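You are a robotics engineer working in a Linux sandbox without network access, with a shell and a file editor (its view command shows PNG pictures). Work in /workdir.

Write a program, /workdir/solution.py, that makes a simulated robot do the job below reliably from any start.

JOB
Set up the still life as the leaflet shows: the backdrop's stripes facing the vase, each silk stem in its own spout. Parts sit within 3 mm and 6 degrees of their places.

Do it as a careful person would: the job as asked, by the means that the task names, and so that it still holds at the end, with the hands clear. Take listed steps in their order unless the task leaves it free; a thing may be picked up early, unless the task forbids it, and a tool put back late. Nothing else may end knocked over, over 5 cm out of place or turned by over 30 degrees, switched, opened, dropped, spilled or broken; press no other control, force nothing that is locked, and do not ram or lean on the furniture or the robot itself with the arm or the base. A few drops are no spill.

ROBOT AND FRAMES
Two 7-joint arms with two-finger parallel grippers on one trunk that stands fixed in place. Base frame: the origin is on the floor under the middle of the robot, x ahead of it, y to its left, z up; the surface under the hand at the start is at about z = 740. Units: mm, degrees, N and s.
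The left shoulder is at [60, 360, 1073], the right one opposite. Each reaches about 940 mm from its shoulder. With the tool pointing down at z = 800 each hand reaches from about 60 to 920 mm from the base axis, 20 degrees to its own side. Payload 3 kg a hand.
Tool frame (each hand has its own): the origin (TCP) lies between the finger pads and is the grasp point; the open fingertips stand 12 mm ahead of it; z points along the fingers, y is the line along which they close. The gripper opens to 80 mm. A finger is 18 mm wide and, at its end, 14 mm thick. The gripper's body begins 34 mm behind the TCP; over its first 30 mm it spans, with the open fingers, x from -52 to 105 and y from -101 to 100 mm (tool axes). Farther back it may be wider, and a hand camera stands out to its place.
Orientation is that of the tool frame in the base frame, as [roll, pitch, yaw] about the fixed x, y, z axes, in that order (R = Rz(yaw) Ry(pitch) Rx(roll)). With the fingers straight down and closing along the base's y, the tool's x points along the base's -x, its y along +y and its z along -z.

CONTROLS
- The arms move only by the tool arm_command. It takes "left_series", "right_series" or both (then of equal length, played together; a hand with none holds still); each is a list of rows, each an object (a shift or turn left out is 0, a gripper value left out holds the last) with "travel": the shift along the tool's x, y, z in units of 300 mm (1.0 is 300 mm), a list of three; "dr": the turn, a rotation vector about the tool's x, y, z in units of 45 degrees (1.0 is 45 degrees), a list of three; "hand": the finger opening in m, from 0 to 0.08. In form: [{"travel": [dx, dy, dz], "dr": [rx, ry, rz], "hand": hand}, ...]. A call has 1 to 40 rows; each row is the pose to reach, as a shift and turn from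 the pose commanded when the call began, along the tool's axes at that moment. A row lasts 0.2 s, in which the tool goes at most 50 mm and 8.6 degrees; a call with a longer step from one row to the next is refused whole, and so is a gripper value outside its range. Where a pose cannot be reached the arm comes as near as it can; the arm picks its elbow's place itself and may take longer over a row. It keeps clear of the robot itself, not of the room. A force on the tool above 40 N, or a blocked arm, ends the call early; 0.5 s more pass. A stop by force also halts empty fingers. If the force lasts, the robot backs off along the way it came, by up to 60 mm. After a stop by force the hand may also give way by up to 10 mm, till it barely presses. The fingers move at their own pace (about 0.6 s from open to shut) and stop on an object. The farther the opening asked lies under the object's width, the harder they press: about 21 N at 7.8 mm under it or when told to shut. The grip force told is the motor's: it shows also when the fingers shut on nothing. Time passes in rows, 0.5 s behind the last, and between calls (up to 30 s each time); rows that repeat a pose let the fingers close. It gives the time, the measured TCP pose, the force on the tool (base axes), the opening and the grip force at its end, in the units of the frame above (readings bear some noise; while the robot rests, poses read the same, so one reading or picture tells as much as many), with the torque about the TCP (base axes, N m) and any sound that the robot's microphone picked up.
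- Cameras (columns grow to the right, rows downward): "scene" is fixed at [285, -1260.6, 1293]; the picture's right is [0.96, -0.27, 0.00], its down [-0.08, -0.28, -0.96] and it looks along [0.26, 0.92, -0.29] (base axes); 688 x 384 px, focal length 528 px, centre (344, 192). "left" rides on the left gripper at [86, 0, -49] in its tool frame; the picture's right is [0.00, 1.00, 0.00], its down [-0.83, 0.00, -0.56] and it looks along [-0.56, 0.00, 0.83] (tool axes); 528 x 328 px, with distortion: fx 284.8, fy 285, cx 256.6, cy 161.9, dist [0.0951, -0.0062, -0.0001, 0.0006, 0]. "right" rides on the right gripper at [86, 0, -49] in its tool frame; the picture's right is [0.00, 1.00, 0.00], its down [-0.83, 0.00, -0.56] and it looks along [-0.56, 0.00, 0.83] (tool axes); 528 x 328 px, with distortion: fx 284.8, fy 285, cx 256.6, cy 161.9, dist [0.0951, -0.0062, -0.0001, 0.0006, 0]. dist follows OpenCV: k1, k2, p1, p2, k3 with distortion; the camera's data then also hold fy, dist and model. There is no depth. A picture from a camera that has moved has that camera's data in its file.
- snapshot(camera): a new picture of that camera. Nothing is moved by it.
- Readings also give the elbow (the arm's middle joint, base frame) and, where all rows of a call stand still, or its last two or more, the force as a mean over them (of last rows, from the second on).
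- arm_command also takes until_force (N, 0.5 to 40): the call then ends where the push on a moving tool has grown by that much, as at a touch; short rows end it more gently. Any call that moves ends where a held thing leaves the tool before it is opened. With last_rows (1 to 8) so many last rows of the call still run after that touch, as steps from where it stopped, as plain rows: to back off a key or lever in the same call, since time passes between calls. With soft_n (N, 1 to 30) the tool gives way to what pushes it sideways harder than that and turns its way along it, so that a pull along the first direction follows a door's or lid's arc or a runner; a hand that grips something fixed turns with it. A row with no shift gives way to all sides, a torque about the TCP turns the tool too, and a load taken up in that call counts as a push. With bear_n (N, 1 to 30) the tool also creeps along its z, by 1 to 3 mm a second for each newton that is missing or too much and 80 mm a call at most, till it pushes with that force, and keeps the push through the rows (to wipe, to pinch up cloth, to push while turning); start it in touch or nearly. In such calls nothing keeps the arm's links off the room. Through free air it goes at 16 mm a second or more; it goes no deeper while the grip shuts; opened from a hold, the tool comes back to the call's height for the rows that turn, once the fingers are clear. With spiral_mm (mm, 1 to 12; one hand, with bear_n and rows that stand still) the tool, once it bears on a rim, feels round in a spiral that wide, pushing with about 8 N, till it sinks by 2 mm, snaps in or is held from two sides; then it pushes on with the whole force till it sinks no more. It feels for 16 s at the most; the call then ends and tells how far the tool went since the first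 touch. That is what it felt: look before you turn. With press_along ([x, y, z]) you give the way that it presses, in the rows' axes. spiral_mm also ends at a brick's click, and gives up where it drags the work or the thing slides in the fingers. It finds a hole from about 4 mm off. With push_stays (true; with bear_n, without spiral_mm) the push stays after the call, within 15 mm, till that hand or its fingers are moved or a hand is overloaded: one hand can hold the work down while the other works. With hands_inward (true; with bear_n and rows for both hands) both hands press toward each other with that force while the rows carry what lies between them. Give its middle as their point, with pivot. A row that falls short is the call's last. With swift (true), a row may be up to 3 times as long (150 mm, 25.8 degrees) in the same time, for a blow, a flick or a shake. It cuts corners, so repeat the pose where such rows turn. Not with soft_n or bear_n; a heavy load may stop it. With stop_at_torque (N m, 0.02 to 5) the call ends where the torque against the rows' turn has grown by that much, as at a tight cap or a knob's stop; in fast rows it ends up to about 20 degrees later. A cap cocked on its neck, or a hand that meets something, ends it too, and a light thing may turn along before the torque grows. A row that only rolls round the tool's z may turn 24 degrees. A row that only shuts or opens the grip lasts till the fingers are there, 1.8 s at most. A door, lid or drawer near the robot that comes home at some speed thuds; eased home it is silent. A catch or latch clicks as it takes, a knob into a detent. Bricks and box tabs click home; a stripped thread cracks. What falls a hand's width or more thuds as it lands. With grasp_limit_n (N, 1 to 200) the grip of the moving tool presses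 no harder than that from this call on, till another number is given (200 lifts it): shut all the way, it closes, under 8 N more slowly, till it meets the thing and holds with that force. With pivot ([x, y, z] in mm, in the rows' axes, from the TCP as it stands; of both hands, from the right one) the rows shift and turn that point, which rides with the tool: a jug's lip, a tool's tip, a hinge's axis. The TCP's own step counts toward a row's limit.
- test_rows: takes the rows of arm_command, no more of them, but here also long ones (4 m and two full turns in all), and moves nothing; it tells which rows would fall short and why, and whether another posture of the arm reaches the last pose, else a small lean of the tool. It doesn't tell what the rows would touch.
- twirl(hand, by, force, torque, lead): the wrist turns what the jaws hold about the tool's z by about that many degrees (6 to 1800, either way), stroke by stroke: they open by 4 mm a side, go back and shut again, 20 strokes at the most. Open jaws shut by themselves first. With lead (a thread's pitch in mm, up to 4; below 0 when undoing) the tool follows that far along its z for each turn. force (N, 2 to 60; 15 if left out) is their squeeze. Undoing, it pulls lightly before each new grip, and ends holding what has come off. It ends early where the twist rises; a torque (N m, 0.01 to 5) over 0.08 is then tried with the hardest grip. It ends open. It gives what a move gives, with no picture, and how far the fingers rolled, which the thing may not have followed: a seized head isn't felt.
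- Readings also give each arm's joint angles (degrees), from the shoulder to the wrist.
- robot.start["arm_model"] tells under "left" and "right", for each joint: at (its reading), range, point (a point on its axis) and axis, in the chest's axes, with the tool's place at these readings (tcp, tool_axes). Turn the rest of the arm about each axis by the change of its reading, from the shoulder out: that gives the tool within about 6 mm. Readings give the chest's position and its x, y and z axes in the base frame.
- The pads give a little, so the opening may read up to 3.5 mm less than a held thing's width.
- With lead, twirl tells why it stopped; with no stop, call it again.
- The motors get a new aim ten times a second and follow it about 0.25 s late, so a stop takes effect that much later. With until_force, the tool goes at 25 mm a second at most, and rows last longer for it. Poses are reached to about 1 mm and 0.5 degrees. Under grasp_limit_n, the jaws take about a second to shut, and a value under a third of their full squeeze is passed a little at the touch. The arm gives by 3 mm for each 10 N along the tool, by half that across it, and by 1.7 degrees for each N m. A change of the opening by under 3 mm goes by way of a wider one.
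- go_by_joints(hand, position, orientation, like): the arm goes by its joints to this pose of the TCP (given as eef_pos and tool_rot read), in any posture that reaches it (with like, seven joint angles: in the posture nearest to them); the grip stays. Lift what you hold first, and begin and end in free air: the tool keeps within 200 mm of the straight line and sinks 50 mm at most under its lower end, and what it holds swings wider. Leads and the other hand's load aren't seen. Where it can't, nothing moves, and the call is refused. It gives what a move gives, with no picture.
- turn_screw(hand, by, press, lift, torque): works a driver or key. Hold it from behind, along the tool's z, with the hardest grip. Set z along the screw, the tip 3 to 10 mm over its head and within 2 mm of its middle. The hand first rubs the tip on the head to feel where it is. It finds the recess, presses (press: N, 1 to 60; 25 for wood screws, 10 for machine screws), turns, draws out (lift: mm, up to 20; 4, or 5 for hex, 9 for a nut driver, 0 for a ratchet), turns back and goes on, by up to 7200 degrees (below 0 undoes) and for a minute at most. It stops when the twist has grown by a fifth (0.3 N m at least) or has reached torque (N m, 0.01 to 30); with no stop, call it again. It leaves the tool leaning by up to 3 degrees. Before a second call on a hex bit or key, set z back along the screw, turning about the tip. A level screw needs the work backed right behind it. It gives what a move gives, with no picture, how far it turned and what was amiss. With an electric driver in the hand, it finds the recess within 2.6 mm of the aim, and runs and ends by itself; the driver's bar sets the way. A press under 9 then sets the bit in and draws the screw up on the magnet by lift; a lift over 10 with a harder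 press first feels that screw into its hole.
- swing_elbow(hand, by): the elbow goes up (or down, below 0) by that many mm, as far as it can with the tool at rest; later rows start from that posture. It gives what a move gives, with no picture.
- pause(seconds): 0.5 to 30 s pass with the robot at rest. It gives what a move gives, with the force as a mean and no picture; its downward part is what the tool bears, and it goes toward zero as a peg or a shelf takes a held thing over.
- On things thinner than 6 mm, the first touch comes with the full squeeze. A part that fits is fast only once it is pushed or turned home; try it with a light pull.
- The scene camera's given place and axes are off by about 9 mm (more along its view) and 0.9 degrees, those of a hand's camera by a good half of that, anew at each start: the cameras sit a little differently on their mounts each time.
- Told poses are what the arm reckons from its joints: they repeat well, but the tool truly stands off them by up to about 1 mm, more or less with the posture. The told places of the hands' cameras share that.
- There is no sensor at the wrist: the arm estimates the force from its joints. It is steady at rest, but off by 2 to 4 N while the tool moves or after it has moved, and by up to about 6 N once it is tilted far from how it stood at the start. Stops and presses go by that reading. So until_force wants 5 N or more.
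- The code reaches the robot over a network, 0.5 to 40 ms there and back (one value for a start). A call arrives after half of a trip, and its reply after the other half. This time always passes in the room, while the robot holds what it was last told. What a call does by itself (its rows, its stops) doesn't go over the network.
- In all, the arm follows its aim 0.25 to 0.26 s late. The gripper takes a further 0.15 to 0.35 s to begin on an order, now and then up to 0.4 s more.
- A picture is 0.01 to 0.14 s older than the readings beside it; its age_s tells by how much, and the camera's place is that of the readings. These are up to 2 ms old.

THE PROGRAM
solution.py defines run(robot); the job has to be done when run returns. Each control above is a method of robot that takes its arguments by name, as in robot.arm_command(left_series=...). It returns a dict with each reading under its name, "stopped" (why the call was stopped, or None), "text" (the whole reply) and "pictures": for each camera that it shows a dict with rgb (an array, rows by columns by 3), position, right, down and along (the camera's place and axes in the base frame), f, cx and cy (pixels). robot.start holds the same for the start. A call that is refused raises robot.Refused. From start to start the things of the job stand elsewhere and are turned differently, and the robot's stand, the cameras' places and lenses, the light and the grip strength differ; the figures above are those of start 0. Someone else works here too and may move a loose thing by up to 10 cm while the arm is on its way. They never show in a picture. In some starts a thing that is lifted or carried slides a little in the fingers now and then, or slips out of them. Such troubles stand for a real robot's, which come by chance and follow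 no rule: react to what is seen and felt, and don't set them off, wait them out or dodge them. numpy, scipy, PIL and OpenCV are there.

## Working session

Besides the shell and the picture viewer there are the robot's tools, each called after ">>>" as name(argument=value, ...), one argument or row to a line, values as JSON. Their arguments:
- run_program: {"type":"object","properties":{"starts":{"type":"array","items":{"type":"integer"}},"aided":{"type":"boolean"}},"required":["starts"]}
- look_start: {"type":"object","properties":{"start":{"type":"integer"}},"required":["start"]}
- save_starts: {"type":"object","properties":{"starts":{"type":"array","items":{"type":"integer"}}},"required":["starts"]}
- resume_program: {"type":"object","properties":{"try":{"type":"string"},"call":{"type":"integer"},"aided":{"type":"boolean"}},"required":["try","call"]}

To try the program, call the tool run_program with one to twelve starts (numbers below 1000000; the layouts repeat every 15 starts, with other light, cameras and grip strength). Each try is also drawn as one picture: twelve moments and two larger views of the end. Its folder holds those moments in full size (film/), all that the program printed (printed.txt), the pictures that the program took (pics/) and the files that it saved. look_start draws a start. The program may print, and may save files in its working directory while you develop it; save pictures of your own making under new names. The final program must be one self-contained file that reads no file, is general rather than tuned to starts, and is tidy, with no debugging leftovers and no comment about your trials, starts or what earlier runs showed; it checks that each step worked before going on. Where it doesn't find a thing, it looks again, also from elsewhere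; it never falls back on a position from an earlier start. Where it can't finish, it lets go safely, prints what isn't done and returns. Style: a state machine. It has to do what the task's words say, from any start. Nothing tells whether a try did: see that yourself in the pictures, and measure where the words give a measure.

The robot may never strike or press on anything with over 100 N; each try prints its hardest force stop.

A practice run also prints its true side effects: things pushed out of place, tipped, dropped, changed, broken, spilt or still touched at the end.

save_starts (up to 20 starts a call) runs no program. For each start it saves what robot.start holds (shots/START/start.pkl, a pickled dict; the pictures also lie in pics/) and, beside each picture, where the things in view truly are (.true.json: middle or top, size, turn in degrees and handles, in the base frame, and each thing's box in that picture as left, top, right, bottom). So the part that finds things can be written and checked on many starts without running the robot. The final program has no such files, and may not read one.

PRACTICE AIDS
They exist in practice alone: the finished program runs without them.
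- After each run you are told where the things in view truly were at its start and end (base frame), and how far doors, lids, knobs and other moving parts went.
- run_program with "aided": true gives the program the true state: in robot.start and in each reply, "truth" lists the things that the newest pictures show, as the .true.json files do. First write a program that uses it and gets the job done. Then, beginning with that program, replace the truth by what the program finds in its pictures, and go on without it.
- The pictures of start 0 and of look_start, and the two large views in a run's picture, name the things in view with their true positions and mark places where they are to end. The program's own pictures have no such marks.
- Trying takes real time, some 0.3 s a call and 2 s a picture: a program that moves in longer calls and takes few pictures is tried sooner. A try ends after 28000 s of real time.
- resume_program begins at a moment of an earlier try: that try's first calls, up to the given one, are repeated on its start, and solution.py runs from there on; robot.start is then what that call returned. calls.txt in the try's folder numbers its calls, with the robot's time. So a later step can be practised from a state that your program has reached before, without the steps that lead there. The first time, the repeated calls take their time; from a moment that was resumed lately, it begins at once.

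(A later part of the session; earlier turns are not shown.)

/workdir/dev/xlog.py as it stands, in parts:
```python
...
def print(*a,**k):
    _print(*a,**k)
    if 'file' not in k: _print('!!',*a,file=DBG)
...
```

>>> run_program(
  starts=[416,418,419,414,417,408,410,412,413,407,429,432],
  aided=true,
)

```text
start 416: the program ran to its end; ended at 845 s after 557 calls; force stops 0; side effects: none; picture: runs/038_start416/film.png
truly, at the start (base frame, mm): striped backdrop middle [655.0, 365.0, 877.0], turned 0.0 degrees; flat vase middle [491.0, -34.0, 796.0], turned -103.0 degrees; five spout lid middle [581.0, -301.0, 776.0], turned -127.0 degrees; silk fern middle [715.0, 250.0, 835.0], turned -90.0 degrees; silk daisy middle [497.0, 279.0, 759.0], turned 139.0 degrees; silk rose middle [562.0, 186.0, 765.0], turned -179.0 degrees; silk poppy middle [828.0, 210.0, 759.0], turned -7.0 degrees; silk leaf sprig middle [594.0, 250.0, 834.0], turned -90.0 degrees; still life stage middle [705.0, 25.0, 771.0], turned -90.0 degrees; still life board middle [655.0, 25.0, 766.0], turned -90.0 degrees
truly, at the end (base frame, mm): striped backdrop middle [763.0, 25.0, 893.0], turned -90.0 degrees; flat vase middle [684.0, 24.0, 812.0], turned -90.0 degrees; five spout lid middle [683.0, 23.0, 871.0], turned 91.0 degrees; silk fern middle [683.0, 100.0, 928.0], turned -82.0 degrees; silk daisy middle [683.0, 64.0, 935.0], turned 112.0 degrees; silk rose middle [679.0, 23.0, 934.0], turned 6.0 degrees; silk poppy middle [684.0, -19.0, 938.0], turned 96.0 degrees; silk leaf sprig middle [684.0, -53.0, 926.0], turned -93.0 degrees
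The still life is set up.
stage [704.73  25.13 768.03] calls 557 real 1260

start 418: the program ran to its end; ended at 1223 s after 846 calls; force stops 0; side effects: sl fern on the floor; picture: runs/038_start418/film.png
truly, at the start (base frame, mm): striped backdrop middle [655.0, 315.0, 877.0], turned 0.0 degrees; flat vase middle [752.0, -376.0, 796.0], turned -151.0 degrees; five spout lid middle [582.0, -186.0, 776.0], turned -105.0 degrees; silk fern middle [715.0, 200.0, 835.0], turned -90.0 degrees; silk daisy middle [561.0, -33.0, 765.0], turned -141.0 degrees; silk rose middle [520.0, 113.0, 758.0], turned 104.0 degrees; silk poppy middle [661.0, 388.0, 753.0], turned -74.0 degrees; silk leaf sprig middle [594.0, 200.0, 834.0], turned -90.0 degrees; still life stage middle [705.0, -25.0, 771.0], turned -90.0 degrees; still life board middle [655.0, -25.0, 766.0], turned -90.0 degrees
truly, at the end (base frame, mm): striped backdrop middle [763.0, -26.0, 893.0], turned -90.0 degrees; flat vase middle [683.0, -24.0, 812.0], turned -90.0 degrees; five spout lid middle [683.0, -24.0, 871.0], turned -89.0 degrees; silk daisy middle [683.0, 17.0, 936.0], turned 132.0 degrees; silk rose middle [679.0, -27.0, 934.0], turned 3.0 degrees; silk poppy middle [684.0, -66.0, 938.0], turned 124.0 degrees; silk leaf sprig middle [684.0, -100.0, 926.0], turned -94.0 degrees
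the lid is not where it should be
the fern is not where it should be
Not in place: fern
stage [704.63 -24.99 768.  ] calls 846 real 1677

start 419: the program ran to its end; ended at 973 s after 648 calls; force stops 0; side effects: none; picture: runs/038_start419/film.png
truly, at the start (base frame, mm): striped backdrop middle [605.0, 365.0, 877.0], turned 0.0 degrees; flat vase middle [676.0, -193.0, 796.0], turned 69.0 degrees; five spout lid middle [515.0, -106.0, 776.0], turned -46.0 degrees; silk fern middle [665.0, 250.0, 835.0], turned -90.0 degrees; silk daisy middle [528.0, 12.0, 765.0], turned 2.0 degrees; silk rose middle [801.0, 107.0, 752.0], turned 179.0 degrees; silk poppy middle [536.0, 117.0, 764.0], turned 106.0 degrees; silk leaf sprig middle [544.0, 250.0, 834.0], turned -90.0 degrees; still life stage middle [655.0, 25.0, 771.0], turned -90.0 degrees; still life board middle [605.0, 25.0, 766.0], turned -90.0 degrees
truly, at the end (base frame, mm): striped backdrop middle [713.0, 26.0, 893.0], turned -90.0 degrees; flat vase middle [633.0, 24.0, 812.0], turned 90.0 degrees; five spout lid middle [632.0, 23.0, 871.0], turned 91.0 degrees; silk fern middle [632.0, 100.0, 928.0], turned -86.0 degrees; silk daisy middle [632.0, 64.0, 935.0], turned 88.0 degrees; silk rose middle [629.0, 22.0, 934.0], turned 80.0 degrees; silk poppy middle [632.0, -20.0, 937.0], turned 5.0 degrees; silk leaf sprig middle [633.0, -53.0, 927.0], turned -91.0 degrees
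The still life is set up.
stage [654.86  24.33 768.08] calls 648 real 1402

start 414: the program ran to its end; ended at 1045 s after 700 calls; force stops 0; side effects: none; picture: runs/038_start414/film.png
truly, at the start (base frame, mm): striped backdrop middle [705.0, 265.0, 877.0], turned 0.0 degrees; flat vase middle [624.0, -122.0, 796.0], turned 84.0 degrees; five spout lid middle [723.0, -298.0, 776.0], turned 142.0 degrees; silk fern middle [765.0, 150.0, 835.0], turned -90.0 degrees; silk daisy middle [555.0, -52.0, 762.0], turned -67.0 degrees; silk rose middle [887.0, 82.0, 758.0], turned 166.0 degrees; silk poppy middle [576.0, 57.0, 762.0], turned 7.0 degrees; silk leaf sprig middle [644.0, 150.0, 834.0], turned -90.0 degrees; still life board middle [705.0, -75.0, 766.0], turned -90.0 degrees; still life stage middle [755.0, -75.0, 771.0], turned -90.0 degrees
truly, at the end (base frame, mm): striped backdrop middle [813.0, -74.0, 893.0], turned -90.0 degrees; flat vase middle [733.0, -74.0, 812.0], turned 90.0 degrees; five spout lid middle [732.0, -74.0, 871.0], turned 90.0 degrees; silk fern middle [732.0, 3.0, 928.0], turned 94.0 degrees; silk daisy middle [733.0, -33.0, 935.0], turned -167.0 degrees; silk rose middle [729.0, -77.0, 934.0], turned 49.0 degrees; silk poppy middle [731.0, -117.0, 937.0], turned -14.0 degrees; silk leaf sprig middle [732.0, -150.0, 927.0], turned -91.0 degrees
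the fern is not where it should be
no way is found to take the fern
The still life is set up.
stage [755.02 -74.65 768.02] calls 700 real 1480

start 417: the program ran to its end; ended at 1114 s after 733 calls; force stops 0; side effects: none; picture: runs/038_start417/film.png
truly, at the start (base frame, mm): striped backdrop middle [705.0, 364.0, 877.0], turned 0.0 degrees; flat vase middle [725.0, -300.0, 796.0], turned 95.0 degrees; five spout lid middle [623.0, 14.0, 776.0], turned 71.0 degrees; silk fern middle [765.0, 250.0, 835.0], turned -90.0 degrees; silk daisy middle [831.0, 283.0, 759.0], turned 77.0 degrees; silk rose middle [576.0, 149.0, 759.0], turned 168.0 degrees; silk poppy middle [692.0, 400.0, 815.0], turned 36.0 degrees; silk leaf sprig middle [644.0, 250.0, 834.0], turned -90.0 degrees; still life stage middle [755.0, 25.0, 771.0], turned -90.0 degrees; still life board middle [705.0, 25.0, 766.0], turned -90.0 degrees
truly, at the end (base frame, mm): striped backdrop middle [813.0, 24.0, 893.0], turned -90.0 degrees; flat vase middle [734.0, 24.0, 812.0], turned 90.0 degrees; five spout lid middle [734.0, 24.0, 871.0], turned 90.0 degrees; silk fern middle [626.0, 83.0, 754.0], turned 165.0 degrees; silk daisy middle [734.0, 65.0, 935.0], turned 96.0 degrees; silk rose middle [730.0, 25.0, 934.0], turned -9.0 degrees; silk poppy middle [735.0, -18.0, 938.0], turned 133.0 degrees; silk leaf sprig middle [735.0, -52.0, 926.0], turned -93.0 degrees
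the fern is not where it should be
no way is found to take the fern
no way is found to take the fern
no way is found to take the fern
no way is found to take the fern
no way is found to take the fern
no way is found to take the fern
no way is found to take the fern
no way is found to take the fern
no way is found to take the fern
no way is found to take the fern
no way is found to take the fern
no way is found to take the fern
no way is found to take the fern
no way is found to take the fern
no way is found to take the fern
no way is found to take the fern
no way is found to take the fern
no way is found to take the fern
no way is found to take the fern
Not in place: fern
stage [755.35  24.67 768.02] calls 733 real 1540

start 408: the program ran to its end; ended at 908 s after 605 calls; force stops 0; side effects: none; picture: runs/038_start408/film.png
truly, at the start (base frame, mm): striped backdrop middle [605.0, 365.0, 877.0], turned 0.0 degrees; flat vase middle [651.0, -301.0, 796.0], turned 97.0 degrees; five spout lid middle [488.0, -308.0, 776.0], turned -138.0 degrees; silk fern middle [665.0, 250.0, 835.0], turned -90.0 degrees; silk daisy middle [432.0, 173.0, 754.0], turned 110.0 degrees; silk rose middle [783.0, 209.0, 757.0], turned -31.0 degrees; silk poppy middle [610.0, 288.0, 766.0], turned -63.0 degrees; silk leaf sprig middle [544.0, 250.0, 834.0], turned -90.0 degrees; still life board middle [605.0, 25.0, 766.0], turned -90.0 degrees; still life stage middle [655.0, 25.0, 771.0], turned -90.0 degrees
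truly, at the end (base frame, mm): striped backdrop middle [713.0, 25.0, 893.0], turned -90.0 degrees; flat vase middle [632.0, 25.0, 812.0], turned 91.0 degrees; five spout lid middle [632.0, 25.0, 871.0], turned 91.0 degrees; silk fern middle [632.0, 102.0, 928.0], turned -88.0 degrees; silk daisy middle [632.0, 67.0, 935.0], turned 104.0 degrees; silk rose middle [631.0, 28.0, 934.0], turned 167.0 degrees; silk poppy middle [633.0, -17.0, 937.0], turned -3.0 degrees; silk leaf sprig middle [633.0, -51.0, 927.0], turned -91.0 degrees
the poppy is not where it should be
The still life is set up.
stage [654.49  24.93 768.01] calls 605 real 1312

start 410: the program ran to its end; ended at 815 s after 530 calls; force stops 0; side effects: none; picture: runs/038_start410/film.png
truly, at the start (base frame, mm): striped backdrop middle [655.0, 265.0, 877.0], turned 0.0 degrees; flat vase middle [504.0, -232.0, 796.0], turned 19.0 degrees; five spout lid middle [469.0, -123.0, 771.0], turned -68.0 degrees; silk fern middle [715.0, 150.0, 835.0], turned -90.0 degrees; silk daisy middle [487.0, 6.0, 759.0], turned 179.0 degrees; silk rose middle [581.0, 0.0, 765.0], turned 71.0 degrees; silk poppy middle [848.0, -22.0, 759.0], turned -12.0 degrees; silk leaf sprig middle [594.0, 150.0, 834.0], turned -90.0 degrees; still life board middle [655.0, -75.0, 766.0], turned -90.0 degrees; still life stage middle [705.0, -75.0, 771.0], turned -90.0 degrees
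truly, at the end (base frame, mm): striped backdrop middle [763.0, -75.0, 893.0], turned -90.0 degrees; flat vase middle [684.0, -76.0, 812.0], turned 89.0 degrees; five spout lid middle [684.0, -76.0, 871.0], turned 90.0 degrees; silk fern middle [684.0, 1.0, 928.0], turned -88.0 degrees; silk daisy middle [685.0, -35.0, 935.0], turned -143.0 degrees; silk rose middle [686.0, -80.0, 934.0], turned 8.0 degrees; silk poppy middle [685.0, -119.0, 938.0], turned 130.0 degrees; silk leaf sprig middle [684.0, -153.0, 927.0], turned -93.0 degrees
The still life is set up.
stage [704.68 -75.03 768.  ] calls 530 real 1208

start 412: the program ran to its end; ended at 1148 s after 782 calls; force stops 0; side effects: none; picture: runs/038_start412/film.png
truly, at the start (base frame, mm): striped backdrop middle [605.0, 365.0, 877.0], turned 0.0 degrees; flat vase middle [508.0, -35.0, 796.0], turned 168.0 degrees; five spout lid middle [565.0, -283.0, 776.0], turned -55.0 degrees; silk fern middle [665.0, 250.0, 835.0], turned -90.0 degrees; silk daisy middle [521.0, 318.0, 826.0], turned -12.0 degrees; silk rose middle [529.0, 131.0, 765.0], turned 90.0 degrees; silk poppy middle [819.0, 161.0, 753.0], turned 42.0 degrees; silk leaf sprig middle [544.0, 250.0, 833.0], turned -93.0 degrees; still life stage middle [655.0, 25.0, 771.0], turned -90.0 degrees; still life board middle [605.0, 25.0, 766.0], turned -90.0 degrees
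truly, at the end (base frame, mm): striped backdrop middle [713.0, 24.0, 893.0], turned -90.0 degrees; flat vase middle [633.0, 27.0, 812.0], turned 91.0 degrees; five spout lid middle [634.0, 27.0, 871.0], turned 91.0 degrees; silk fern middle [632.0, 105.0, 928.0], turned -87.0 degrees; silk daisy middle [633.0, 69.0, 935.0], turned 16.0 degrees; silk rose middle [633.0, 24.0, 934.0], turned -1.0 degrees; silk poppy middle [635.0, -15.0, 938.0], turned 133.0 degrees; silk leaf sprig middle [636.0, -48.0, 927.0], turned -82.0 degrees
The still life is set up.
stage [654.9   25.19 768.03] calls 782 real 1589

start 413: the program ran to its end; ended at 858 s after 571 calls; force stops 0; side effects: none; picture: runs/038_start413/film.png
truly, at the start (base frame, mm): striped backdrop middle [605.0, 215.0, 877.0], turned 0.0 degrees; flat vase middle [742.0, -362.0, 796.0], turned -121.0 degrees; five spout lid middle [797.0, -224.0, 768.0], turned 89.0 degrees; silk fern middle [665.0, 100.0, 835.0], turned -90.0 degrees; silk daisy middle [425.0, -26.0, 753.0], turned 94.0 degrees; silk rose middle [829.0, 158.0, 751.0], turned 60.0 degrees; silk poppy middle [527.0, -142.0, 772.0], turned 142.0 degrees; silk leaf sprig middle [544.0, 100.0, 834.0], turned -90.0 degrees; still life stage middle [655.0, -125.0, 771.0], turned -90.0 degrees; still life board middle [605.0, -125.0, 766.0], turned -90.0 degrees
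truly, at the end (base frame, mm): striped backdrop middle [713.0, -125.0, 893.0], turned -90.0 degrees; flat vase middle [632.0, -126.0, 812.0], turned -89.0 degrees; five spout lid middle [632.0, -126.0, 871.0], turned 91.0 degrees; silk fern middle [631.0, -49.0, 928.0], turned -90.0 degrees; silk daisy middle [632.0, -85.0, 935.0], turned 96.0 degrees; silk rose middle [637.0, -127.0, 934.0], turned 134.0 degrees; silk poppy middle [632.0, -169.0, 937.0], turned -6.0 degrees; silk leaf sprig middle [633.0, -202.0, 926.0], turned -92.0 degrees
The still life is set up.
stage [ 654.1  -123.94  767.95] calls 571 real 1311

start 407: the program ran to its end; ended at 806 s after 536 calls; force stops 0; side effects: none; picture: runs/038_start407/film.png
truly, at the start (base frame, mm): striped backdrop middle [705.0, 365.0, 877.0], turned 0.0 degrees; flat vase middle [769.0, -263.0, 796.0], turned 178.0 degrees; five spout lid middle [544.0, -181.0, 776.0], turned -120.0 degrees; silk fern middle [765.0, 250.0, 835.0], turned -90.0 degrees; silk daisy middle [569.0, 177.0, 759.0], turned -36.0 degrees; silk rose middle [587.0, 3.0, 765.0], turned -141.0 degrees; silk poppy middle [587.0, 74.0, 758.0], turned -179.0 degrees; silk leaf sprig middle [644.0, 250.0, 834.0], turned -90.0 degrees; still life stage middle [755.0, 25.0, 771.0], turned -90.0 degrees; still life board middle [705.0, 25.0, 766.0], turned -90.0 degrees
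truly, at the end (base frame, mm): striped backdrop middle [813.0, 24.0, 893.0], turned -90.0 degrees; flat vase middle [734.0, 24.0, 812.0], turned 90.0 degrees; five spout lid middle [734.0, 24.0, 871.0], turned 90.0 degrees; silk fern middle [734.0, 101.0, 928.0], turned -87.0 degrees; silk daisy middle [734.0, 65.0, 936.0], turned 176.0 degrees; silk rose middle [731.0, 21.0, 934.0], turned -2.0 degrees; silk poppy middle [734.0, -19.0, 937.0], turned 3.0 degrees; silk leaf sprig middle [735.0, -52.0, 927.0], turned -93.0 degrees
The still life is set up.
stage [754.84  24.51 768.  ] calls 536 real 1242

start 429: the program ran to its end; ended at 909 s after 603 calls; force stops 0; side effects: none; picture: runs/038_start429/film.png
truly, at the start (base frame, mm): striped backdrop middle [705.0, 265.0, 877.0], turned 0.0 degrees; flat vase middle [624.0, -122.0, 796.0], turned 84.0 degrees; five spout lid middle [723.0, -298.0, 776.0], turned 142.0 degrees; silk fern middle [765.0, 150.0, 835.0], turned -90.0 degrees; silk daisy middle [555.0, -52.0, 762.0], turned -67.0 degrees; silk rose middle [887.0, 81.0, 758.0], turned 166.0 degrees; silk poppy middle [576.0, 57.0, 762.0], turned 7.0 degrees; silk leaf sprig middle [644.0, 150.0, 834.0], turned -90.0 degrees; still life board middle [705.0, -75.0, 766.0], turned -90.0 degrees
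truly, at the end (base frame, mm): striped backdrop middle [813.0, -74.0, 893.0], turned -90.0 degrees; flat vase middle [732.0, -75.0, 812.0], turned 91.0 degrees; five spout lid middle [733.0, -76.0, 871.0], turned 91.0 degrees; silk fern middle [732.0, 1.0, 928.0], turned 94.0 degrees; silk daisy middle [733.0, -35.0, 935.0], turned -166.0 degrees; silk rose middle [733.0, -73.0, 934.0], turned 42.0 degrees; silk poppy middle [733.0, -118.0, 937.0], turned -14.0 degrees; silk leaf sprig middle [734.0, -152.0, 926.0], turned -93.0 degrees
the fern is not where it should be
The still life is set up.
stage [754.72 -74.83 767.95] calls 603 real 1355

start 432: the program ran to its end; ended at 940 s after 612 calls; force stops 0; side effects: none; picture: runs/038_start432/film.png
truly, at the start (base frame, mm): striped backdrop middle [705.0, 364.0, 877.0], turned 0.0 degrees; flat vase middle [725.0, -300.0, 796.0], turned 95.0 degrees; five spout lid middle [623.0, 14.0, 776.0], turned 71.0 degrees; silk fern middle [765.0, 250.0, 835.0], turned -90.0 degrees; silk daisy middle [831.0, 283.0, 759.0], turned 77.0 degrees; silk rose middle [576.0, 149.0, 759.0], turned 168.0 degrees; silk poppy middle [692.0, 400.0, 815.0], turned 36.0 degrees; silk leaf sprig middle [644.0, 250.0, 834.0], turned -90.0 degrees; still life board middle [705.0, 25.0, 766.0], turned -90.0 degrees
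truly, at the end (base frame, mm): striped backdrop middle [813.0, 25.0, 893.0], turned -90.0 degrees; flat vase middle [733.0, 26.0, 812.0], turned 91.0 degrees; five spout lid middle [732.0, 26.0, 871.0], turned 92.0 degrees; silk fern middle [730.0, 103.0, 928.0], turned -91.0 degrees; silk daisy middle [731.0, 67.0, 936.0], turned 143.0 degrees; silk rose middle [729.0, 28.0, 934.0], turned -5.0 degrees; silk poppy middle [734.0, -16.0, 938.0], turned 137.0 degrees; silk leaf sprig middle [735.0, -50.0, 927.0], turned -88.0 degrees
grasp: the hand meets something on its way to the daisy
The still life is set up.
stage [754.8   24.72 768.01] calls 612 real 1375
```

```bash
cd /workdir/runs; for r in 418 417; do echo "=== $r"; n=$(grep -n "^inspect_part.*fern" 038_start$r/debug.txt | head -1 | cut -d: -f1); tail -n +$n 038_start$r/debug.txt | head -42 | cut -c1-190; done
```

```text
=== 418
inspect_part #579 t869 r1271 cpu65 fern left seat c98 o11 hold[-1.6  2.2 65.2] z[ 0.52 -0.75 -0.41]
  . view 134 left az-50 el20 eye [-97. 360. 110.]
  . view 135 left az-100 el20 eye [ 43. 394. 110.]
  . fit#152 fern_seated v[134, 135] sh0.62 met[126, 77] d[-1.2  1.6  0.4] r[ 1.1  0.8 -1.5] [  9.3 227.2 -11.9] z[ 0.   -0.01  1.  ] y[-0.01  1.    0.02]
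fetch #588 t879 r1282 cpu66 fern left seat c96 o11 hold[-1.6  2.2 65.2] z[ 0.52 -0.75 -0.41]
  . #589 cmd left rows5 op10.6 F[0.0, -0.8, 0.3]   
  . view 136 left az-54 el59 eye [-26. 266. 165.]
  . fit#153 fern_seated v[134, 135, 136] sh0.56 met[118, 74, 91] d[-0.3  0.5  0.1] r[-0.3 -0.1 -1.3] [  9.  227.6 -11.8] z[ 0.   -0.01  1.  ] y[0.01 1.   0.01]
grasp #593 t888 r1291 cpu66 
  . #595 cmd left rows4 op10.6 F[-1.2, 0.9, 3.5] T[ 10.4 225.   67. ] yaw-90 B[-10.2 253.7  82.3] yaw-91  
  . #597 cmd left rows10 op10.6 F[-0.5, 0.2, 3.0] T[ 10.4 225.   67. ] yaw-90 B[  8.8 227.3  66.9] yaw-91  
  . #599 cmd left rows5 op3.6 F[-1.5, 0.3, 2.7] T[ 10.4 225.   67. ] yaw-89 B[  8.8 227.4  67. ] yaw-91  
  . #601 cmd left rows6 op3.6 F[-2.1, 0.1, 1.2] T[ 10.4 224.  122. ] yaw-89 B[  8.3 226.3 122.3] yaw-91  
examine #601 t896 r1303 cpu66 
carry #601 t896 r1303 cpu66 fern left seat c96 o11 hold[-1.2  2.6 65. ] z[ 0.52 -0.75 -0.41]
  . #602 swing left to [-27. 112. 213.] err1 extra+0.1  op3.6  
align #602 t897 r1305 cpu66 
  . view 137 right az30 el10 eye [-199.  -45.  175.]
  . view 138 right az70 el23 eye [ -90. -123.  208.]
  . view 139 left az-68 el26 eye [-38. 158. 269.]
  . fit#154 lid v[137, 138, 139] sh0.82 met[163, 91, 5] d[ 1.  -0.6 -0. ] r[-0.  -0.  -0.7] [-22.2   0.9  80.5] z[-0.  0.  1.] y[-0.03  1.   -0.  ]
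  . fit#155 fern v[137, 138] sh0.67 met[151, 87] d[ 1.9 -2.1  0.9] r[-0.1 -0.2  1. ] [-23.6  62.2 147.1] z[-0.03  0.59  0.81] y[-0.05  0.81 -0.59]
  . fit#156 fern v[137, 138] sh0.66 met[149, 85] d[ 0.1 -0.   2.4] r[ 0.  -0.1 -0.1] [-23.5  62.2 147.1] z[-0.03  0.59  0.81] y[-0.05  0.81 -0.59]
  . fit#157 rod v[137, 138] sh0.72 met[42, 47] d[ 0.1  0.1 -0.4] r[-0.  -0.1 -0. ] [-23.4  62.  146.7] z[-0.03  0.59  0.81] y[-0.05  0.81 -0.59]
  . MOVED silk daisy [-23.6  43.  168. ] 125.0 -> [-21.6  42.  168. ] 125.0 21
  . #612 cmd left rows10 op3.6 F[0.9, 1.8, 3.9]   
  . view 140 right az70 el23 eye [ -90. -123.  208.]
  . view 141 left az-69 el26 eye [-36. 145. 247.]
  . fit#158 lid v[140, 141] sh0.70 met[84, 5] d[ 0. -0.  0.] r[ 0.  0. -0.] [-22.2   0.9  80.5] z[-0.  0.  1.] y[-0.03  1.   -0.  ]
  . fit#159 fern v[140, 137] sh0.61 met[81, 150] d[-0.6 -0.3  2. ] r[-0.6  1.4  0.5] [-23.5  48.8 127.2] z[0.01 0.6  0.8 ] y[-0.03  0.8  -0.6 ]
  . fit#160 fern v[140, 137] sh0.52 met[86, 103] d[-0.6 -0.2 -3. ] r[0.1 0.1 1.7] [-24.1  43.9 121. ] z[0.01 0.6  0.8 ] y[-0.06  0.8  -0.6 ]
  . fit#161 rod v[140, 137] sh0.63 met[42, 37] d[-0.1 -0.  -0.1] r[-0.   0.3  0. ] [-23.6  48.8 127.1] z[0.01 0.6  0.8 ] y[-0.03  0.8  -0.6 ]
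  . #615 cmd left rows5 op3.6 F[0.1, 2.5, 2.5]   
  . view 142 right az70 el23 eye [ -90. -123.  208.]
  . view 143 left az-68 el26 eye [-39. 142. 247.]
  . fit#162 lid v[142, 143] sh0.67 met[83, 3] d[ 0. -0.  0.] r[0. 0. 0.] [-22.2   0.9  80.5] z[-0.  0.  1.] y[-0.03  1.   -0.  ]
  . fit#163 fern v[142, 137] sh0.54 met[76, 126] d[-0.  -0.2 -0.6] r[-0.2  0.1 -3.8] [-23.9  47.5 125.2] z[-0.01  0.59  0.81] y[ 0.05  0.81 -0.59]
  . fit#164 fern v[142, 137] sh0.49 met[61, 109] d[-0.1  0.2 -2.9] r[ 0.7 -0.2  1.8] [-24.   43.5 119.4] z[-0.01  0.58  0.82] y[ 0.02  0.82 -0.58]
  . fit#165 rod v[142, 137] sh0.69 met[39, 51] d[-0.1  0.1 -0. ] r[-0.   0.5  0. ] [-24.1  43.6 119.4] z[-0.    0.58  0.82] y[ 0.02  0.82 -0.58]
  . #618 cmd left rows5 op3.6 F[-1.7, 1.4, 3.5]   
  . view 144 right az70 el23 eye [ -90. -123.  208.]
  . view 145 left az-67 el26 eye [-40. 147. 253.]
=== 417
inspect_part #337 t499 r844 cpu40 fern left ASIDE c130 o11 hold[-1.   2.7 64.9] z[ 0.33 -0.9  -0.29]
  . view 83 left az-75 el20 eye [-40. 405. 118.]
  . view 84 left az-125 el20 eye [117. 378. 117.]
  . fit#82 fern_seated v[83, 84] sh0.52 met[65, 121] d[-1.   0.1  0.2] r[-0.   0.4  0.6] [  9.3 224.9 -11. ] z[-0.01  0.    1.  ] y[-0.  1. -0.]
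fetch #345 t513 r860 cpu41 fern left ASIDE c119 o11 hold[-0.7 -2.6 69.2] z[ 0.24  0.88 -0.41]
  . #346 cmd left rows5 op10.6 F[1.6, 2.3, -0.1]   
  . view 85 left az-103 el58 eye [ 26. 286. 185.]
  . fit#83 fern_seated v[83, 84, 85] sh0.49 met[61, 115, 73] d[0.1 0.4 0.2] r[ 0.2 -0.2  1.6] [  9.2 224.4 -10.8] z[-0.01  0.01  1.  ] y[ 0.03 -1.    0.01]
grasp #350 t524 r869 cpu41 
  . #352 cmd left rows4 op10.6 F[2.3, 2.0, 0.0] T[  9.7 225.3  67. ] yaw-90 B[ 16.1 256.6  82.8] yaw-89  
  . #354 cmd left rows9 op10.6 F[1.9, 2.1, 0.0] T[  9.7 225.3  67. ] yaw-90 B[  9.2 224.9  68.5] yaw-88  
  . #356 cmd left rows5 op4.2 F[1.8, 2.4, 0.3] T[  9.7 225.3  67. ] yaw-90 B[  9.1 224.9  68.4] yaw-88  
  . #358 cmd left rows6 op4.2 F[3.1, 0.8, -0.5] T[  8.7 225.3 122. ] yaw-90 B[  8.9 224.3 123.2] yaw-89  
examine #358 t532 r883 cpu41 
carry #358 t532 r883 cpu41 fern left ASIDE c119 o11 hold[-0.5 -2.9 69.3] z[ 0.23  0.88 -0.41]
  . #359 swing left to [ 20. 260. 156.] err1 extra+0.1  op4.2  
  . #360 swing left to [ 18. 311. 237.] err0 extra+0.0  op4.2  
  . #361 swing left to [-151.   28.  201.] err1 extra+0.9  op4.2  
  . #362 swing left to [-147.   58.  110.] err1 extra+0.7  op4.2  
  . #363 swing left to [-148.   65.   56.] err1 extra+0.0  op4.2  
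lay_down #363 t542 r896 cpu42 
  . #364 cmd left rows14 op4.0 F[0.3, 1.3, 0.2]  stopped in row 13 (left hand): TOUCH 
  . #365 cmd left rows1 op4.0 F[-0.2, 1.5, -1.9]   
leave_aside #365 t546 r901 cpu42 
  . #366 cmd left rows5 op10.8 F[0.0, 1.5, -1.5]   
  . #367 cmd left rows6 op10.8 F[0.6, 1.4, -2.2]   
  . view 86 left az-1 el60 eye [-246.   26.  163.]
  . #371 swing left to  err7 extra+0.2  op10.8  
  . view 87 left az124 el60 eye [-89. -53. 163.]
  . fit#84 fern v[86, 87] sh0.15 met[44, 33] d[-1.8  2.3  1.9] r[-6.4  0.4 -3. ] [-144.4  -14.6  -11.6] z[0.11 0.99 0.01] y[ 0.99 -0.11  0.05]
  . fit#85 fern v[86, 87] sh0.21 met[56, 58] d[-1.  -1.3  1.5] r[-2.5 -0.3  1.8] [-145.8  -16.2  -12.7] z[0.15 0.99 0.01] y[ 0.99 -0.15  0.02]
!! the fern is not where it should be
search #376 t567 r921 cpu43 
choose #376 t567 r921 cpu43 
search #376 t567 r921 cpu43 
  . view 88 left az-34 el73 eye [-27. 379. 392.]
  . view 89 left az-57 el76 eye [-153.  468.  398.]
  . view 90 left az-7 el52 eye [-296.  317.  324.]
  . view 91 left az-27 el58 eye [-352.  206.  346.]
  . view 92 left az-32 el56 eye [-86. 301. 340.]
  . view 93 right az6 el54 eye [-91.  22. 379.]
  . view 94 right az20 el63 eye [ -93. -331.  364.]
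```

```bash
cd /workdir/runs; r=418; n=$(grep -n "view 145 left" 038_start$r/debug.txt | head -1 | cut -d: -f1); tail -n +$n 038_start$r/debug.txt | head -60 | cut -c1-190; echo =====; grep -E "place fern|true silk fern|MOVED silk fern|^inspect_part|^reconsider" 038_start417/debug.txt | head -24 | cut -c1-150
```

```text
  . view 145 left az-67 el26 eye [-40. 147. 253.]
  . fit#166 lid v[144, 145] sh0.69 met[85, 2] d[ 0. -0.  0.] r[0. 0. 0.] [-22.2   0.9  80.5] z[-0.  0.  1.] y[-0.03  1.   -0.  ]
  . fit#167 fern v[144, 137] sh0.51 met[85, 94] d[-0.7 -0.8  1. ] r[-1.6  1.1  3.2] [-24.1  48.  126.8] z[0.   0.61 0.79] y[-0.08  0.79 -0.61]
  . fit#168 fern v[144, 137] sh0.54 met[91, 102] d[-0.2 -0.3 -0.8] r[-0.2  0.2  0.5] [-24.3  47.7 127. ] z[0.01 0.61 0.79] y[-0.09  0.79 -0.61]
  . fit#169 rod v[144, 137] sh0.76 met[57, 38] d[0.  0.3 0.1] r[ 0.   0.2 -0. ] [-24.3  48.  127. ] z[0.01 0.61 0.79] y[-0.09  0.79 -0.61]
  . MOVED silk daisy [-21.6  42.  168. ] 125.0 -> [-20.6  41.  168. ] 125.0 21
  . #621 cmd left rows6 op3.6 F[1.5, 0.7, 2.1]   
  . view 146 right az70 el23 eye [ -90. -124.  208.]
  . view 147 left az-65 el27 eye [-45. 143. 254.]
  . fit#170 lid v[146, 147] sh0.65 met[85, 11] d[-0. -0. -0.] r[ 0.  0. -0.] [-22.2   0.9  80.5] z[-0.  0.  1.] y[-0.03  1.   -0.  ]
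  . fit#171 fern v[146, 137] sh0.51 met[82, 98] d[-0.1 -0.3  0.1] r[-0.2  0.3  3.4] [-23.1  47.6 125.9] z[-0.02  0.59  0.81] y[-0.08  0.8  -0.59]
  . fit#172 fern v[146, 137] sh0.52 met[86, 97] d[-0.2 -0.2  0.8] r[-0.1  0.1  0.4] [-23.3  47.4 126. ] z[-0.02  0.59  0.8 ] y[-0.09  0.8  -0.59]
  . fit#173 rod v[146, 137] sh0.79 met[56, 37] d[0.1 0.3 0. ] r[-0.2  0.1 -0. ] [-23.1  47.6 125.9] z[-0.02  0.6   0.8 ] y[-0.09  0.8  -0.6 ]
insert #623 t919 r1348 cpu70 fern left seat c96 o11 hold[-5.6  2.8 68.8] z[ 0.55 -0.73 -0.41]
  . MOVED silk rose [-25.6  -2.  166. ] 4.0 -> [-24.6  -1.  166. ] 3.0 4
  . MOVED silk leaf sprig [-19.6 -75.  159. ] -95.0 -> [-20.6 -74.  158. ] -95.0 40
  . #624 cmd left rows23 op3.6 F[-0.4, 1.8, 3.3]  stopped in row 8 (left hand): TOUCH 
  . MOVED silk daisy [-20.6  41.  168. ] 125.0 -> [-19.6  42.  168. ] 125.0 21
  . #625 cmd left rows5 op3.4 F[0.7, 1.1, 1.5]   
  . MOVED silk leaf sprig [-20.6 -74.  158. ] -95.0 -> [-21.6 -75.  158. ] -96.0 40
  . #626 cmd left rows22 op3.6 F[0.4, 0.6, 3.0]  stopped in row 7 (left hand): TOUCH 
  . #627 cmd left rows4 op3.6 F[-1.3, 1.2, 3.6]   
  . MOVED silk rose [-24.6  -1.  166. ] 3.0 -> [-24.6   1.  166. ] 2.0 3
  . #628 cmd left rows22 op3.6 F[0.5, 0.3, 3.3]  stopped in row 7 (left hand): TOUCH 
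  . MOVED silk daisy [-19.6  42.  168. ] 125.0 -> [-20.6  41.  168. ] 124.0 22
  . MOVED silk rose [-24.6   1.  166. ] 2.0 -> [-25.6  -1.  166. ] 2.0 4
  . #629 cmd left rows4 op3.0 F[-0.2, 1.4, 2.8]   
  . MOVED silk rose [-25.6  -1.  166. ] 2.0 -> [-24.6  -2.  166. ] 2.0 4
  . #630 cmd left rows22 op3.2 F[0.5, 1.3, 3.4]  stopped in row 5 (left hand): TOUCH 
  . MOVED silk daisy [-20.6  41.  168. ] 124.0 -> [-17.6  41.  168. ] 129.0 21
  . #631 cmd left rows4 op3.2 F[-0.9, 3.3, 2.1]   
  . MOVED silk daisy [-17.6  41.  168. ] 129.0 -> [-21.6  42.  168. ] 131.0 22
  . #632 cmd left rows22 op3.2 F[-2.0, 2.5, 2.2]   
leave #632 t938 r1378 cpu70 
  . #634 cmd left rows7 op3.2 F[0.2, 0.6, 2.0] T[-20.6  67.  164. ] yaw-90 B[-23.3  77.2 162. ] yaw-88  
  . #636 cmd left rows5 op11.2 F[0.6, 0.9, 1.8] T[-21.6  69.  162. ] yaw-129 B[-23.3  77.1 162. ] yaw-88  
  . #638 cmd left rows5 op11.2 F[-1.0, 2.3, 2.1] T[-49.6 110.  156. ] yaw-129 B[-51.2 117.4 156.2] yaw-88  
check #638 t943 r1391 cpu70 
  . view 148 left az-66 el25 eye [-71. 168. 219.]
  . MOVED silk fern [-49.6 110.  156. ] -129.0 -> [-95.6 175.  145. ] -128.0 78
  . MOVED silk fern [-95.6 175.  145. ] -128.0 -> [-854.6  396.  -766. ] -115.0 90
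  . view 149 right az70 el23 eye [ -88. -124.  210.]
  . view 150 right az20 el10 eye [-212.  -13.  176.]
  . fit#174 lid v[148, 149, 150] sh0.68 met[56, 76, 146] d[ 0. -0. -0.] r[ 0.  0. -0.] [-22.2   0.9  80.5] z[-0.  0.  1.] y[-0.03  1.   -0.  ]
  . fit#175 fern_seated v[148, 149, 150] sh0.06 met[13, 11, 13] d[ 0.  -1.1 -0.2] r[-0.4 -0.4  1.4] [-22.3  26.8 101. ] z[-0.02  0.63  0.78] y[-0.05  0.77 -0.63]
  . view 151 left az10 el10 eye [-209.   28.  173.]
  . view 152 left az-40 el10 eye [-166.  181.  173.]
  . fit#176 lid v[148, 149, 150, 151, 152] sh0.71 met[56, 76, 146, 140, 121] d[-0. -0. -0.] r[-0. -0. -0.] [-22.2   0.9  80.5] z[-0.  0.  1.] y[-0.03  1.   -0.  ]
  . fit#177 fern_seated v[148, 149, 150, 151, 152] sh0.04 met[13, 11, 9, 6, 6] d[-0.  -0.6 -0.1] r[ 0.2 -0.1  0.5] [-22.4  27.3 100.8] z[-0.01  0.62  0.78] y[-0.03  0.78 -0.62]
  . view 153 right az20 el10 eye [-212.  -11.  176.]
  . #665 swing right to  err8 extra+0.1  op10.6  
  . view 154 right az70 el22 eye [ -92. -120.  213.]
  . fit#178 lid v[148, 149, 150, 151, 152, 153, 154] sh0.71 met[56, 76, 146, 140, 121, 146, 67] d[-0. -0. -0.] r[ 0. -0. -0.] [-22.2   0.9  80.5] z[-0.  0.  1.] y[-0.03  1.   -0.  ]
  . fit#179 fern_seated v[148, 149, 150, 151, 152, 153, 154] sh0.05 met[11, 12, 12, 6, 6, 11, 10] d[-0.1  0.  -0. ] r[ 0.4 -0.3  1.2] [-22.5  27.8 100.4] z[-0.02  0.62  0.78] y[-0.04  0.78 -
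!! the fern is not where it should be
search #670 t995 r1443 cpu73 
choose #670 t995 r1444 cpu74 
  . place lid [-22.2   0.9  80.5] z[-0.  0.  1.] y[-0.03  1.   -0.  ] SEATED [0.9 0. ]
  .    true five spout lid [-21.6   1.  103. ] -89.0 0
search #670 t995 r1444 cpu74 
=====
  . place fern [ 10.3 224.8 -11.2] z[-0.02  0.    1.  ] y[ 0.01  1.   -0.  ]  
  .    true silk fern [  9.7 225.3  67. ] -90.0 0
inspect_part #98 t135 r228 cpu12 poppy left ASIDE c98 o11 hold[ -2.7   0.  104.2] z[ 0.91  0.   -0.41]
inspect_part #129 t185 r315 cpu15 backdrop left seat c110 o44 hold[  0.  60. 228.] z[ 0.   -0.42 -0.91]
inspect_part #192 t282 r515 cpu22 vase right seat c60 o12 hold[ 0.  0. 84.] z[-0. -0. -1.]
inspect_part #240 t352 r627 cpu28 lid right seat c56 o21 hold[  0.6 -45.6  41.8] z[ 0.35  0.22 -0.91]
inspect_part #288 t426 r746 cpu34 rose left seat c141 o11 hold[-8.9  0.  73.6] z[ 0.98  0.   -0.17]
inspect_part #337 t499 r844 cpu40 fern left ASIDE c130 o11 hold[-1.   2.7 64.9] z[ 0.33 -0.9  -0.29]
  . place fern [-148.9  -19.   -13.7] z[ 0.25  0.97 -0.  ] y[-0.97  0.25  0.  ]  [175.8  96.7]
  .    true silk fern [-129.3   58.3  -14. ] 165.0 90
inspect_part #404 t599 r961 cpu45 daisy left ASIDE c181 o11 hold[ -8.8   0.  123.1] z[0.98 0.   0.21]
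inspect_part #433 t653 r1022 cpu48 daisy left seat c144 o11 hold[-8.9  0.  59.6] z[ 0.98  0.   -0.17]
inspect_part #485 t730 r1118 cpu54 poppy right seat c73 o11 hold[-4.9  0.  58.9] z[ 0.98  0.   -0.17]
inspect_part #533 t804 r1206 cpu59 sprig right seat c132 o11 hold[-1.2 -2.5 65.2] z[ 0.39  0.83 -0.41]
reconsider #592 t895 r1325 cpu64 
reconsider #600 t905 r1336 cpu65 
reconsider #609 t919 r1351 cpu66 
inspect_part #616 t931 r1365 cpu67 fern right ASIDE c250 o11 hold[-9.1  0.  15.9] z[0.91 0.   0.41]
reconsider #626 t950 r1381 cpu68 
reconsider #633 t962 r1393 cpu68 
reconsider #639 t970 r1403 cpu69 
reconsider #645 t980 r1412 cpu70 
reconsider #652 t992 r1422 cpu70 
reconsider #658 t1002 r1433 cpu71 
```

```bash
cd /workdir/dev; cat ov.py; cat vv.py; python3 ov.py ../runs/038_start418 4 460x400 3 157 165 173 2>&1 | tail -3
```

```text
from dv import *
import sys
def R(run): return glob.glob(f'/workdir/runs/{int(run):03}_*')[0] if str(run).isdigit() else glob.glob(f'/workdir/runs/{run}*')[0]
def shape_named(n):
    return STAGE if n=='stage' else LEAFLET if n=='leaflet' else PARTS[n[:-7]].sunk_shape if n.endswith('_seated') else PARTS['vase'].mouth if n=='mouth' else Rod(0,78,True) if n=='rod' else PARTS[n].shape
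def fit_views(d,k,after=True):
    f=load(d+'/fits.pkl')['fits'][k]; vs=[]
    for n,T,w in zip(f['views'],f['after' if after else 'before'],f['white']):
        v=fat(load(f'{d}/v{n:03}.pkl')); v.T=T; v.white=w; vs.append(v)
    return f,vs
if __name__=='__main__':
    d=R(sys.argv[1]); s=float(sys.argv[2]); crop=tuple(map(int,sys.argv[3].split('x'))) if sys.argv[3]!='0' else None; ims=[]
    for k in sys.argv[5:]:
        if k[0]=='v': ims.append(cv2.resize(bgr(fat(load(f'{d}/v{int(k[1:]):03}.pkl')),True),None,fx=s,fy=s)); continue
        f,vs=fit_views(d,int(k))
        for v in vs:
            try: im=draw(v,[(shape_named(f['name']),f['T'])],s,crop)
            except Exception: im=draw(v,[],s)[:crop[1],:crop[0]]
            im=np.ascontiguousarray(im); cv2.putText(im,f'{k}:v{v.n}',(4,14),0,.5,(0,255,255),1); ims.append(im)
    mont(ims,'/tmp/o.png',int(sys.argv[4]))
# vv.py RUN scale cols n n n...  plain views
from dv import *
import sys
ims=[cv2.resize(load(f'/workdir/runs/{sys.argv[1]}/v{int(n):03}.pkl')['raw'][:,:,::-1].copy(),None,fx=float(sys.argv[2]),fy=float(sys.argv[2])) for n in sys.argv[4:]]
c=int(sys.argv[3]); ims+=[ims[0]*0]*(-len(ims)%c)
cv2.imwrite('/tmp/o.png',np.concatenate([np.concatenate(ims[k:k+c],1) for k in range(0,len(ims),c)]))
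```

View /tmp/o.png

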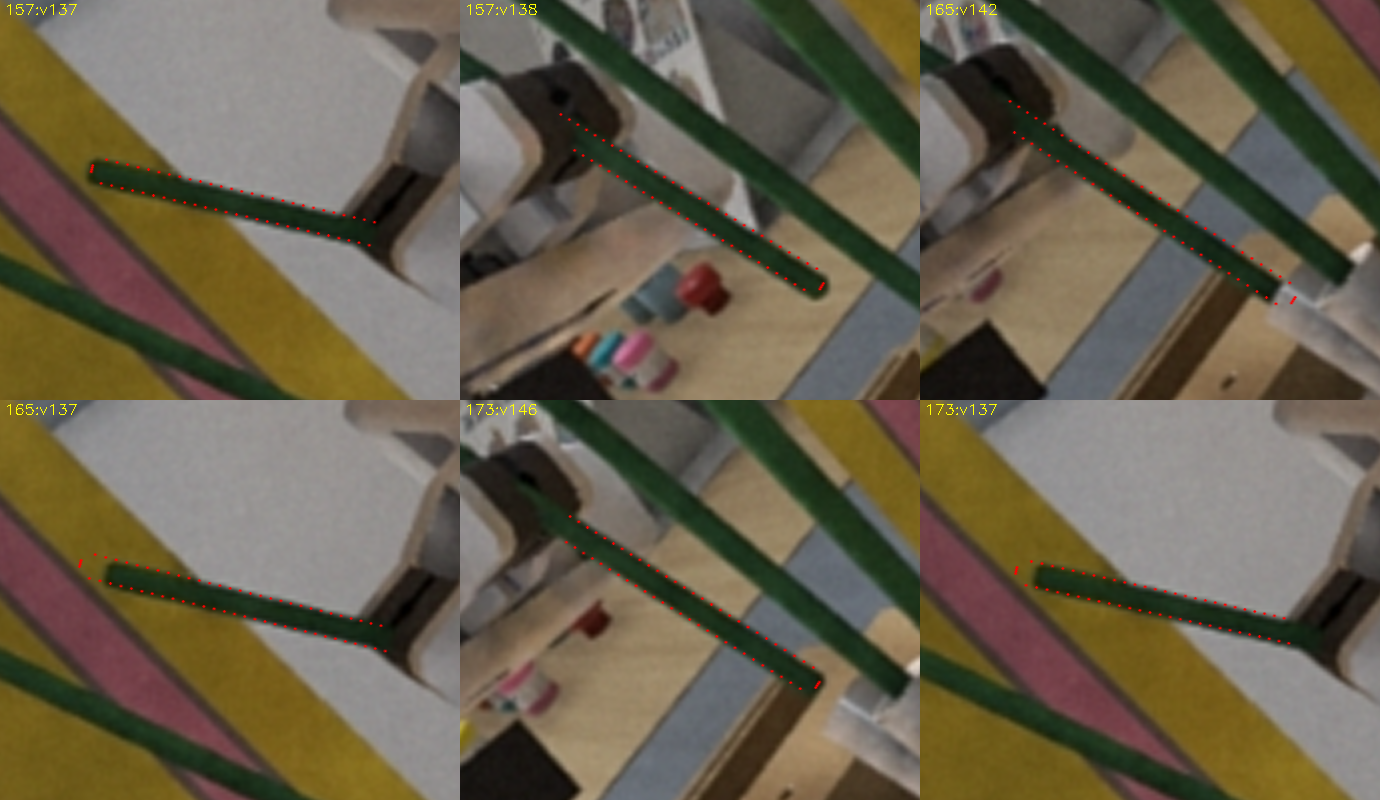

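```bash
cd /workdir/dev; cat > t66.py <<'E'
import re,glob,sys,collections
C=collections.Counter(); H=collections.Counter(); A=collections.Counter()
for run in sorted(glob.glob('/workdir/runs/'+sys.argv[1]+'_*/debug.txt')):
    txt=open(run).read(); S=re.split(r'\n(?=[a-z_]+ #)',txt)
    for k,s in enumerate(S):
        w=s.split()
        if w[0]=='search': H[s.count('. view')]+=1
        if w[0]=='insert':
            name=w[5]; t=s.count('TOUCH'); cmds=s.count(' cmd '); nxt=S[k+1].split()[0]
            if name not in('backdrop','vase','lid'):
                rows=[(int(a),int(b or 0)) for a,b in re.findall(r'rows(\d+) [^\n]*?(?:stopped in row (\d+)[^\n]*)?(?:\n|$)',s) if int(a)>12]
                passes=S[k-1].count(' cmd ')
                A[passes,len(rows)>1]+=1
                C[name,len(rows),nxt]+=1
                if len(rows)>1: print(run[14:26],name,'passes',passes,rows,nxt,'|',[x for x in re.findall(r'!! (.*)',''.join(S[k:k+4]))])
print(sorted(C.items())); print('views per search',H); print('align passes, caught',sorted(A.items()))
E
python3 t66.py '03[458]'
```

```text
034_start289 poppy passes 1 [(22, 8), (22, 8), (22, 7), (22, 8), (22, 8)] recover | ['insert: the poppy does not go inrecover #482 t736 r800 cpu60 ']
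034_start327 poppy passes 1 [(22, 9), (22, 7), (22, 8), (22, 0)] leave | []
034_start369 rose passes 1 [(23, 9), (22, 7), (22, 8), (22, 7), (22, 0)] leave | []
034_start399 fern passes 2 [(22, 17), (22, 0)] leave | []
035_start300 fern passes 1 [(22, 7), (22, 7), (22, 7), (22, 7), (22, 7)] recover | ['insert: the fern does not go inrecover #512 t776 r884 cpu58 ']
035_start313 poppy passes 2 [(22, 7), (22, 7), (22, 8), (22, 0)] leave | []
038_start416 sprig passes 1 [(22, 7), (22, 7), (22, 0)] leave | []
038_start418 fern passes 4 [(23, 8), (22, 7), (22, 7), (22, 5), (22, 0)] leave | ['the fern is not where it should besearch #670 t995 r1443 cpu73 ']
[(('daisy', 1, 'leave'), 29), (('fern', 1, 'leave'), 26), (('fern', 2, 'leave'), 1), (('fern', 5, 'leave'), 1), (('fern', 5, 'recover'), 1), (('poppy', 1, 'leave'), 27), (('poppy', 4, 'leave'), 2), (('poppy', 5, 'recover'), 1), (('rose', 1, 'leave'), 28), (('rose', 5, 'leave'), 1), (('sprig', 1, 'leave'), 28), (('sprig', 3, 'leave'), 1)]
views per search Counter({9: 116, 0: 64, 8: 9})
align passes, caught [((1, False), 79), ((1, True), 5), ((2, False), 56), ((2, True), 2), ((3, False), 3), ((4, True), 1)]
```

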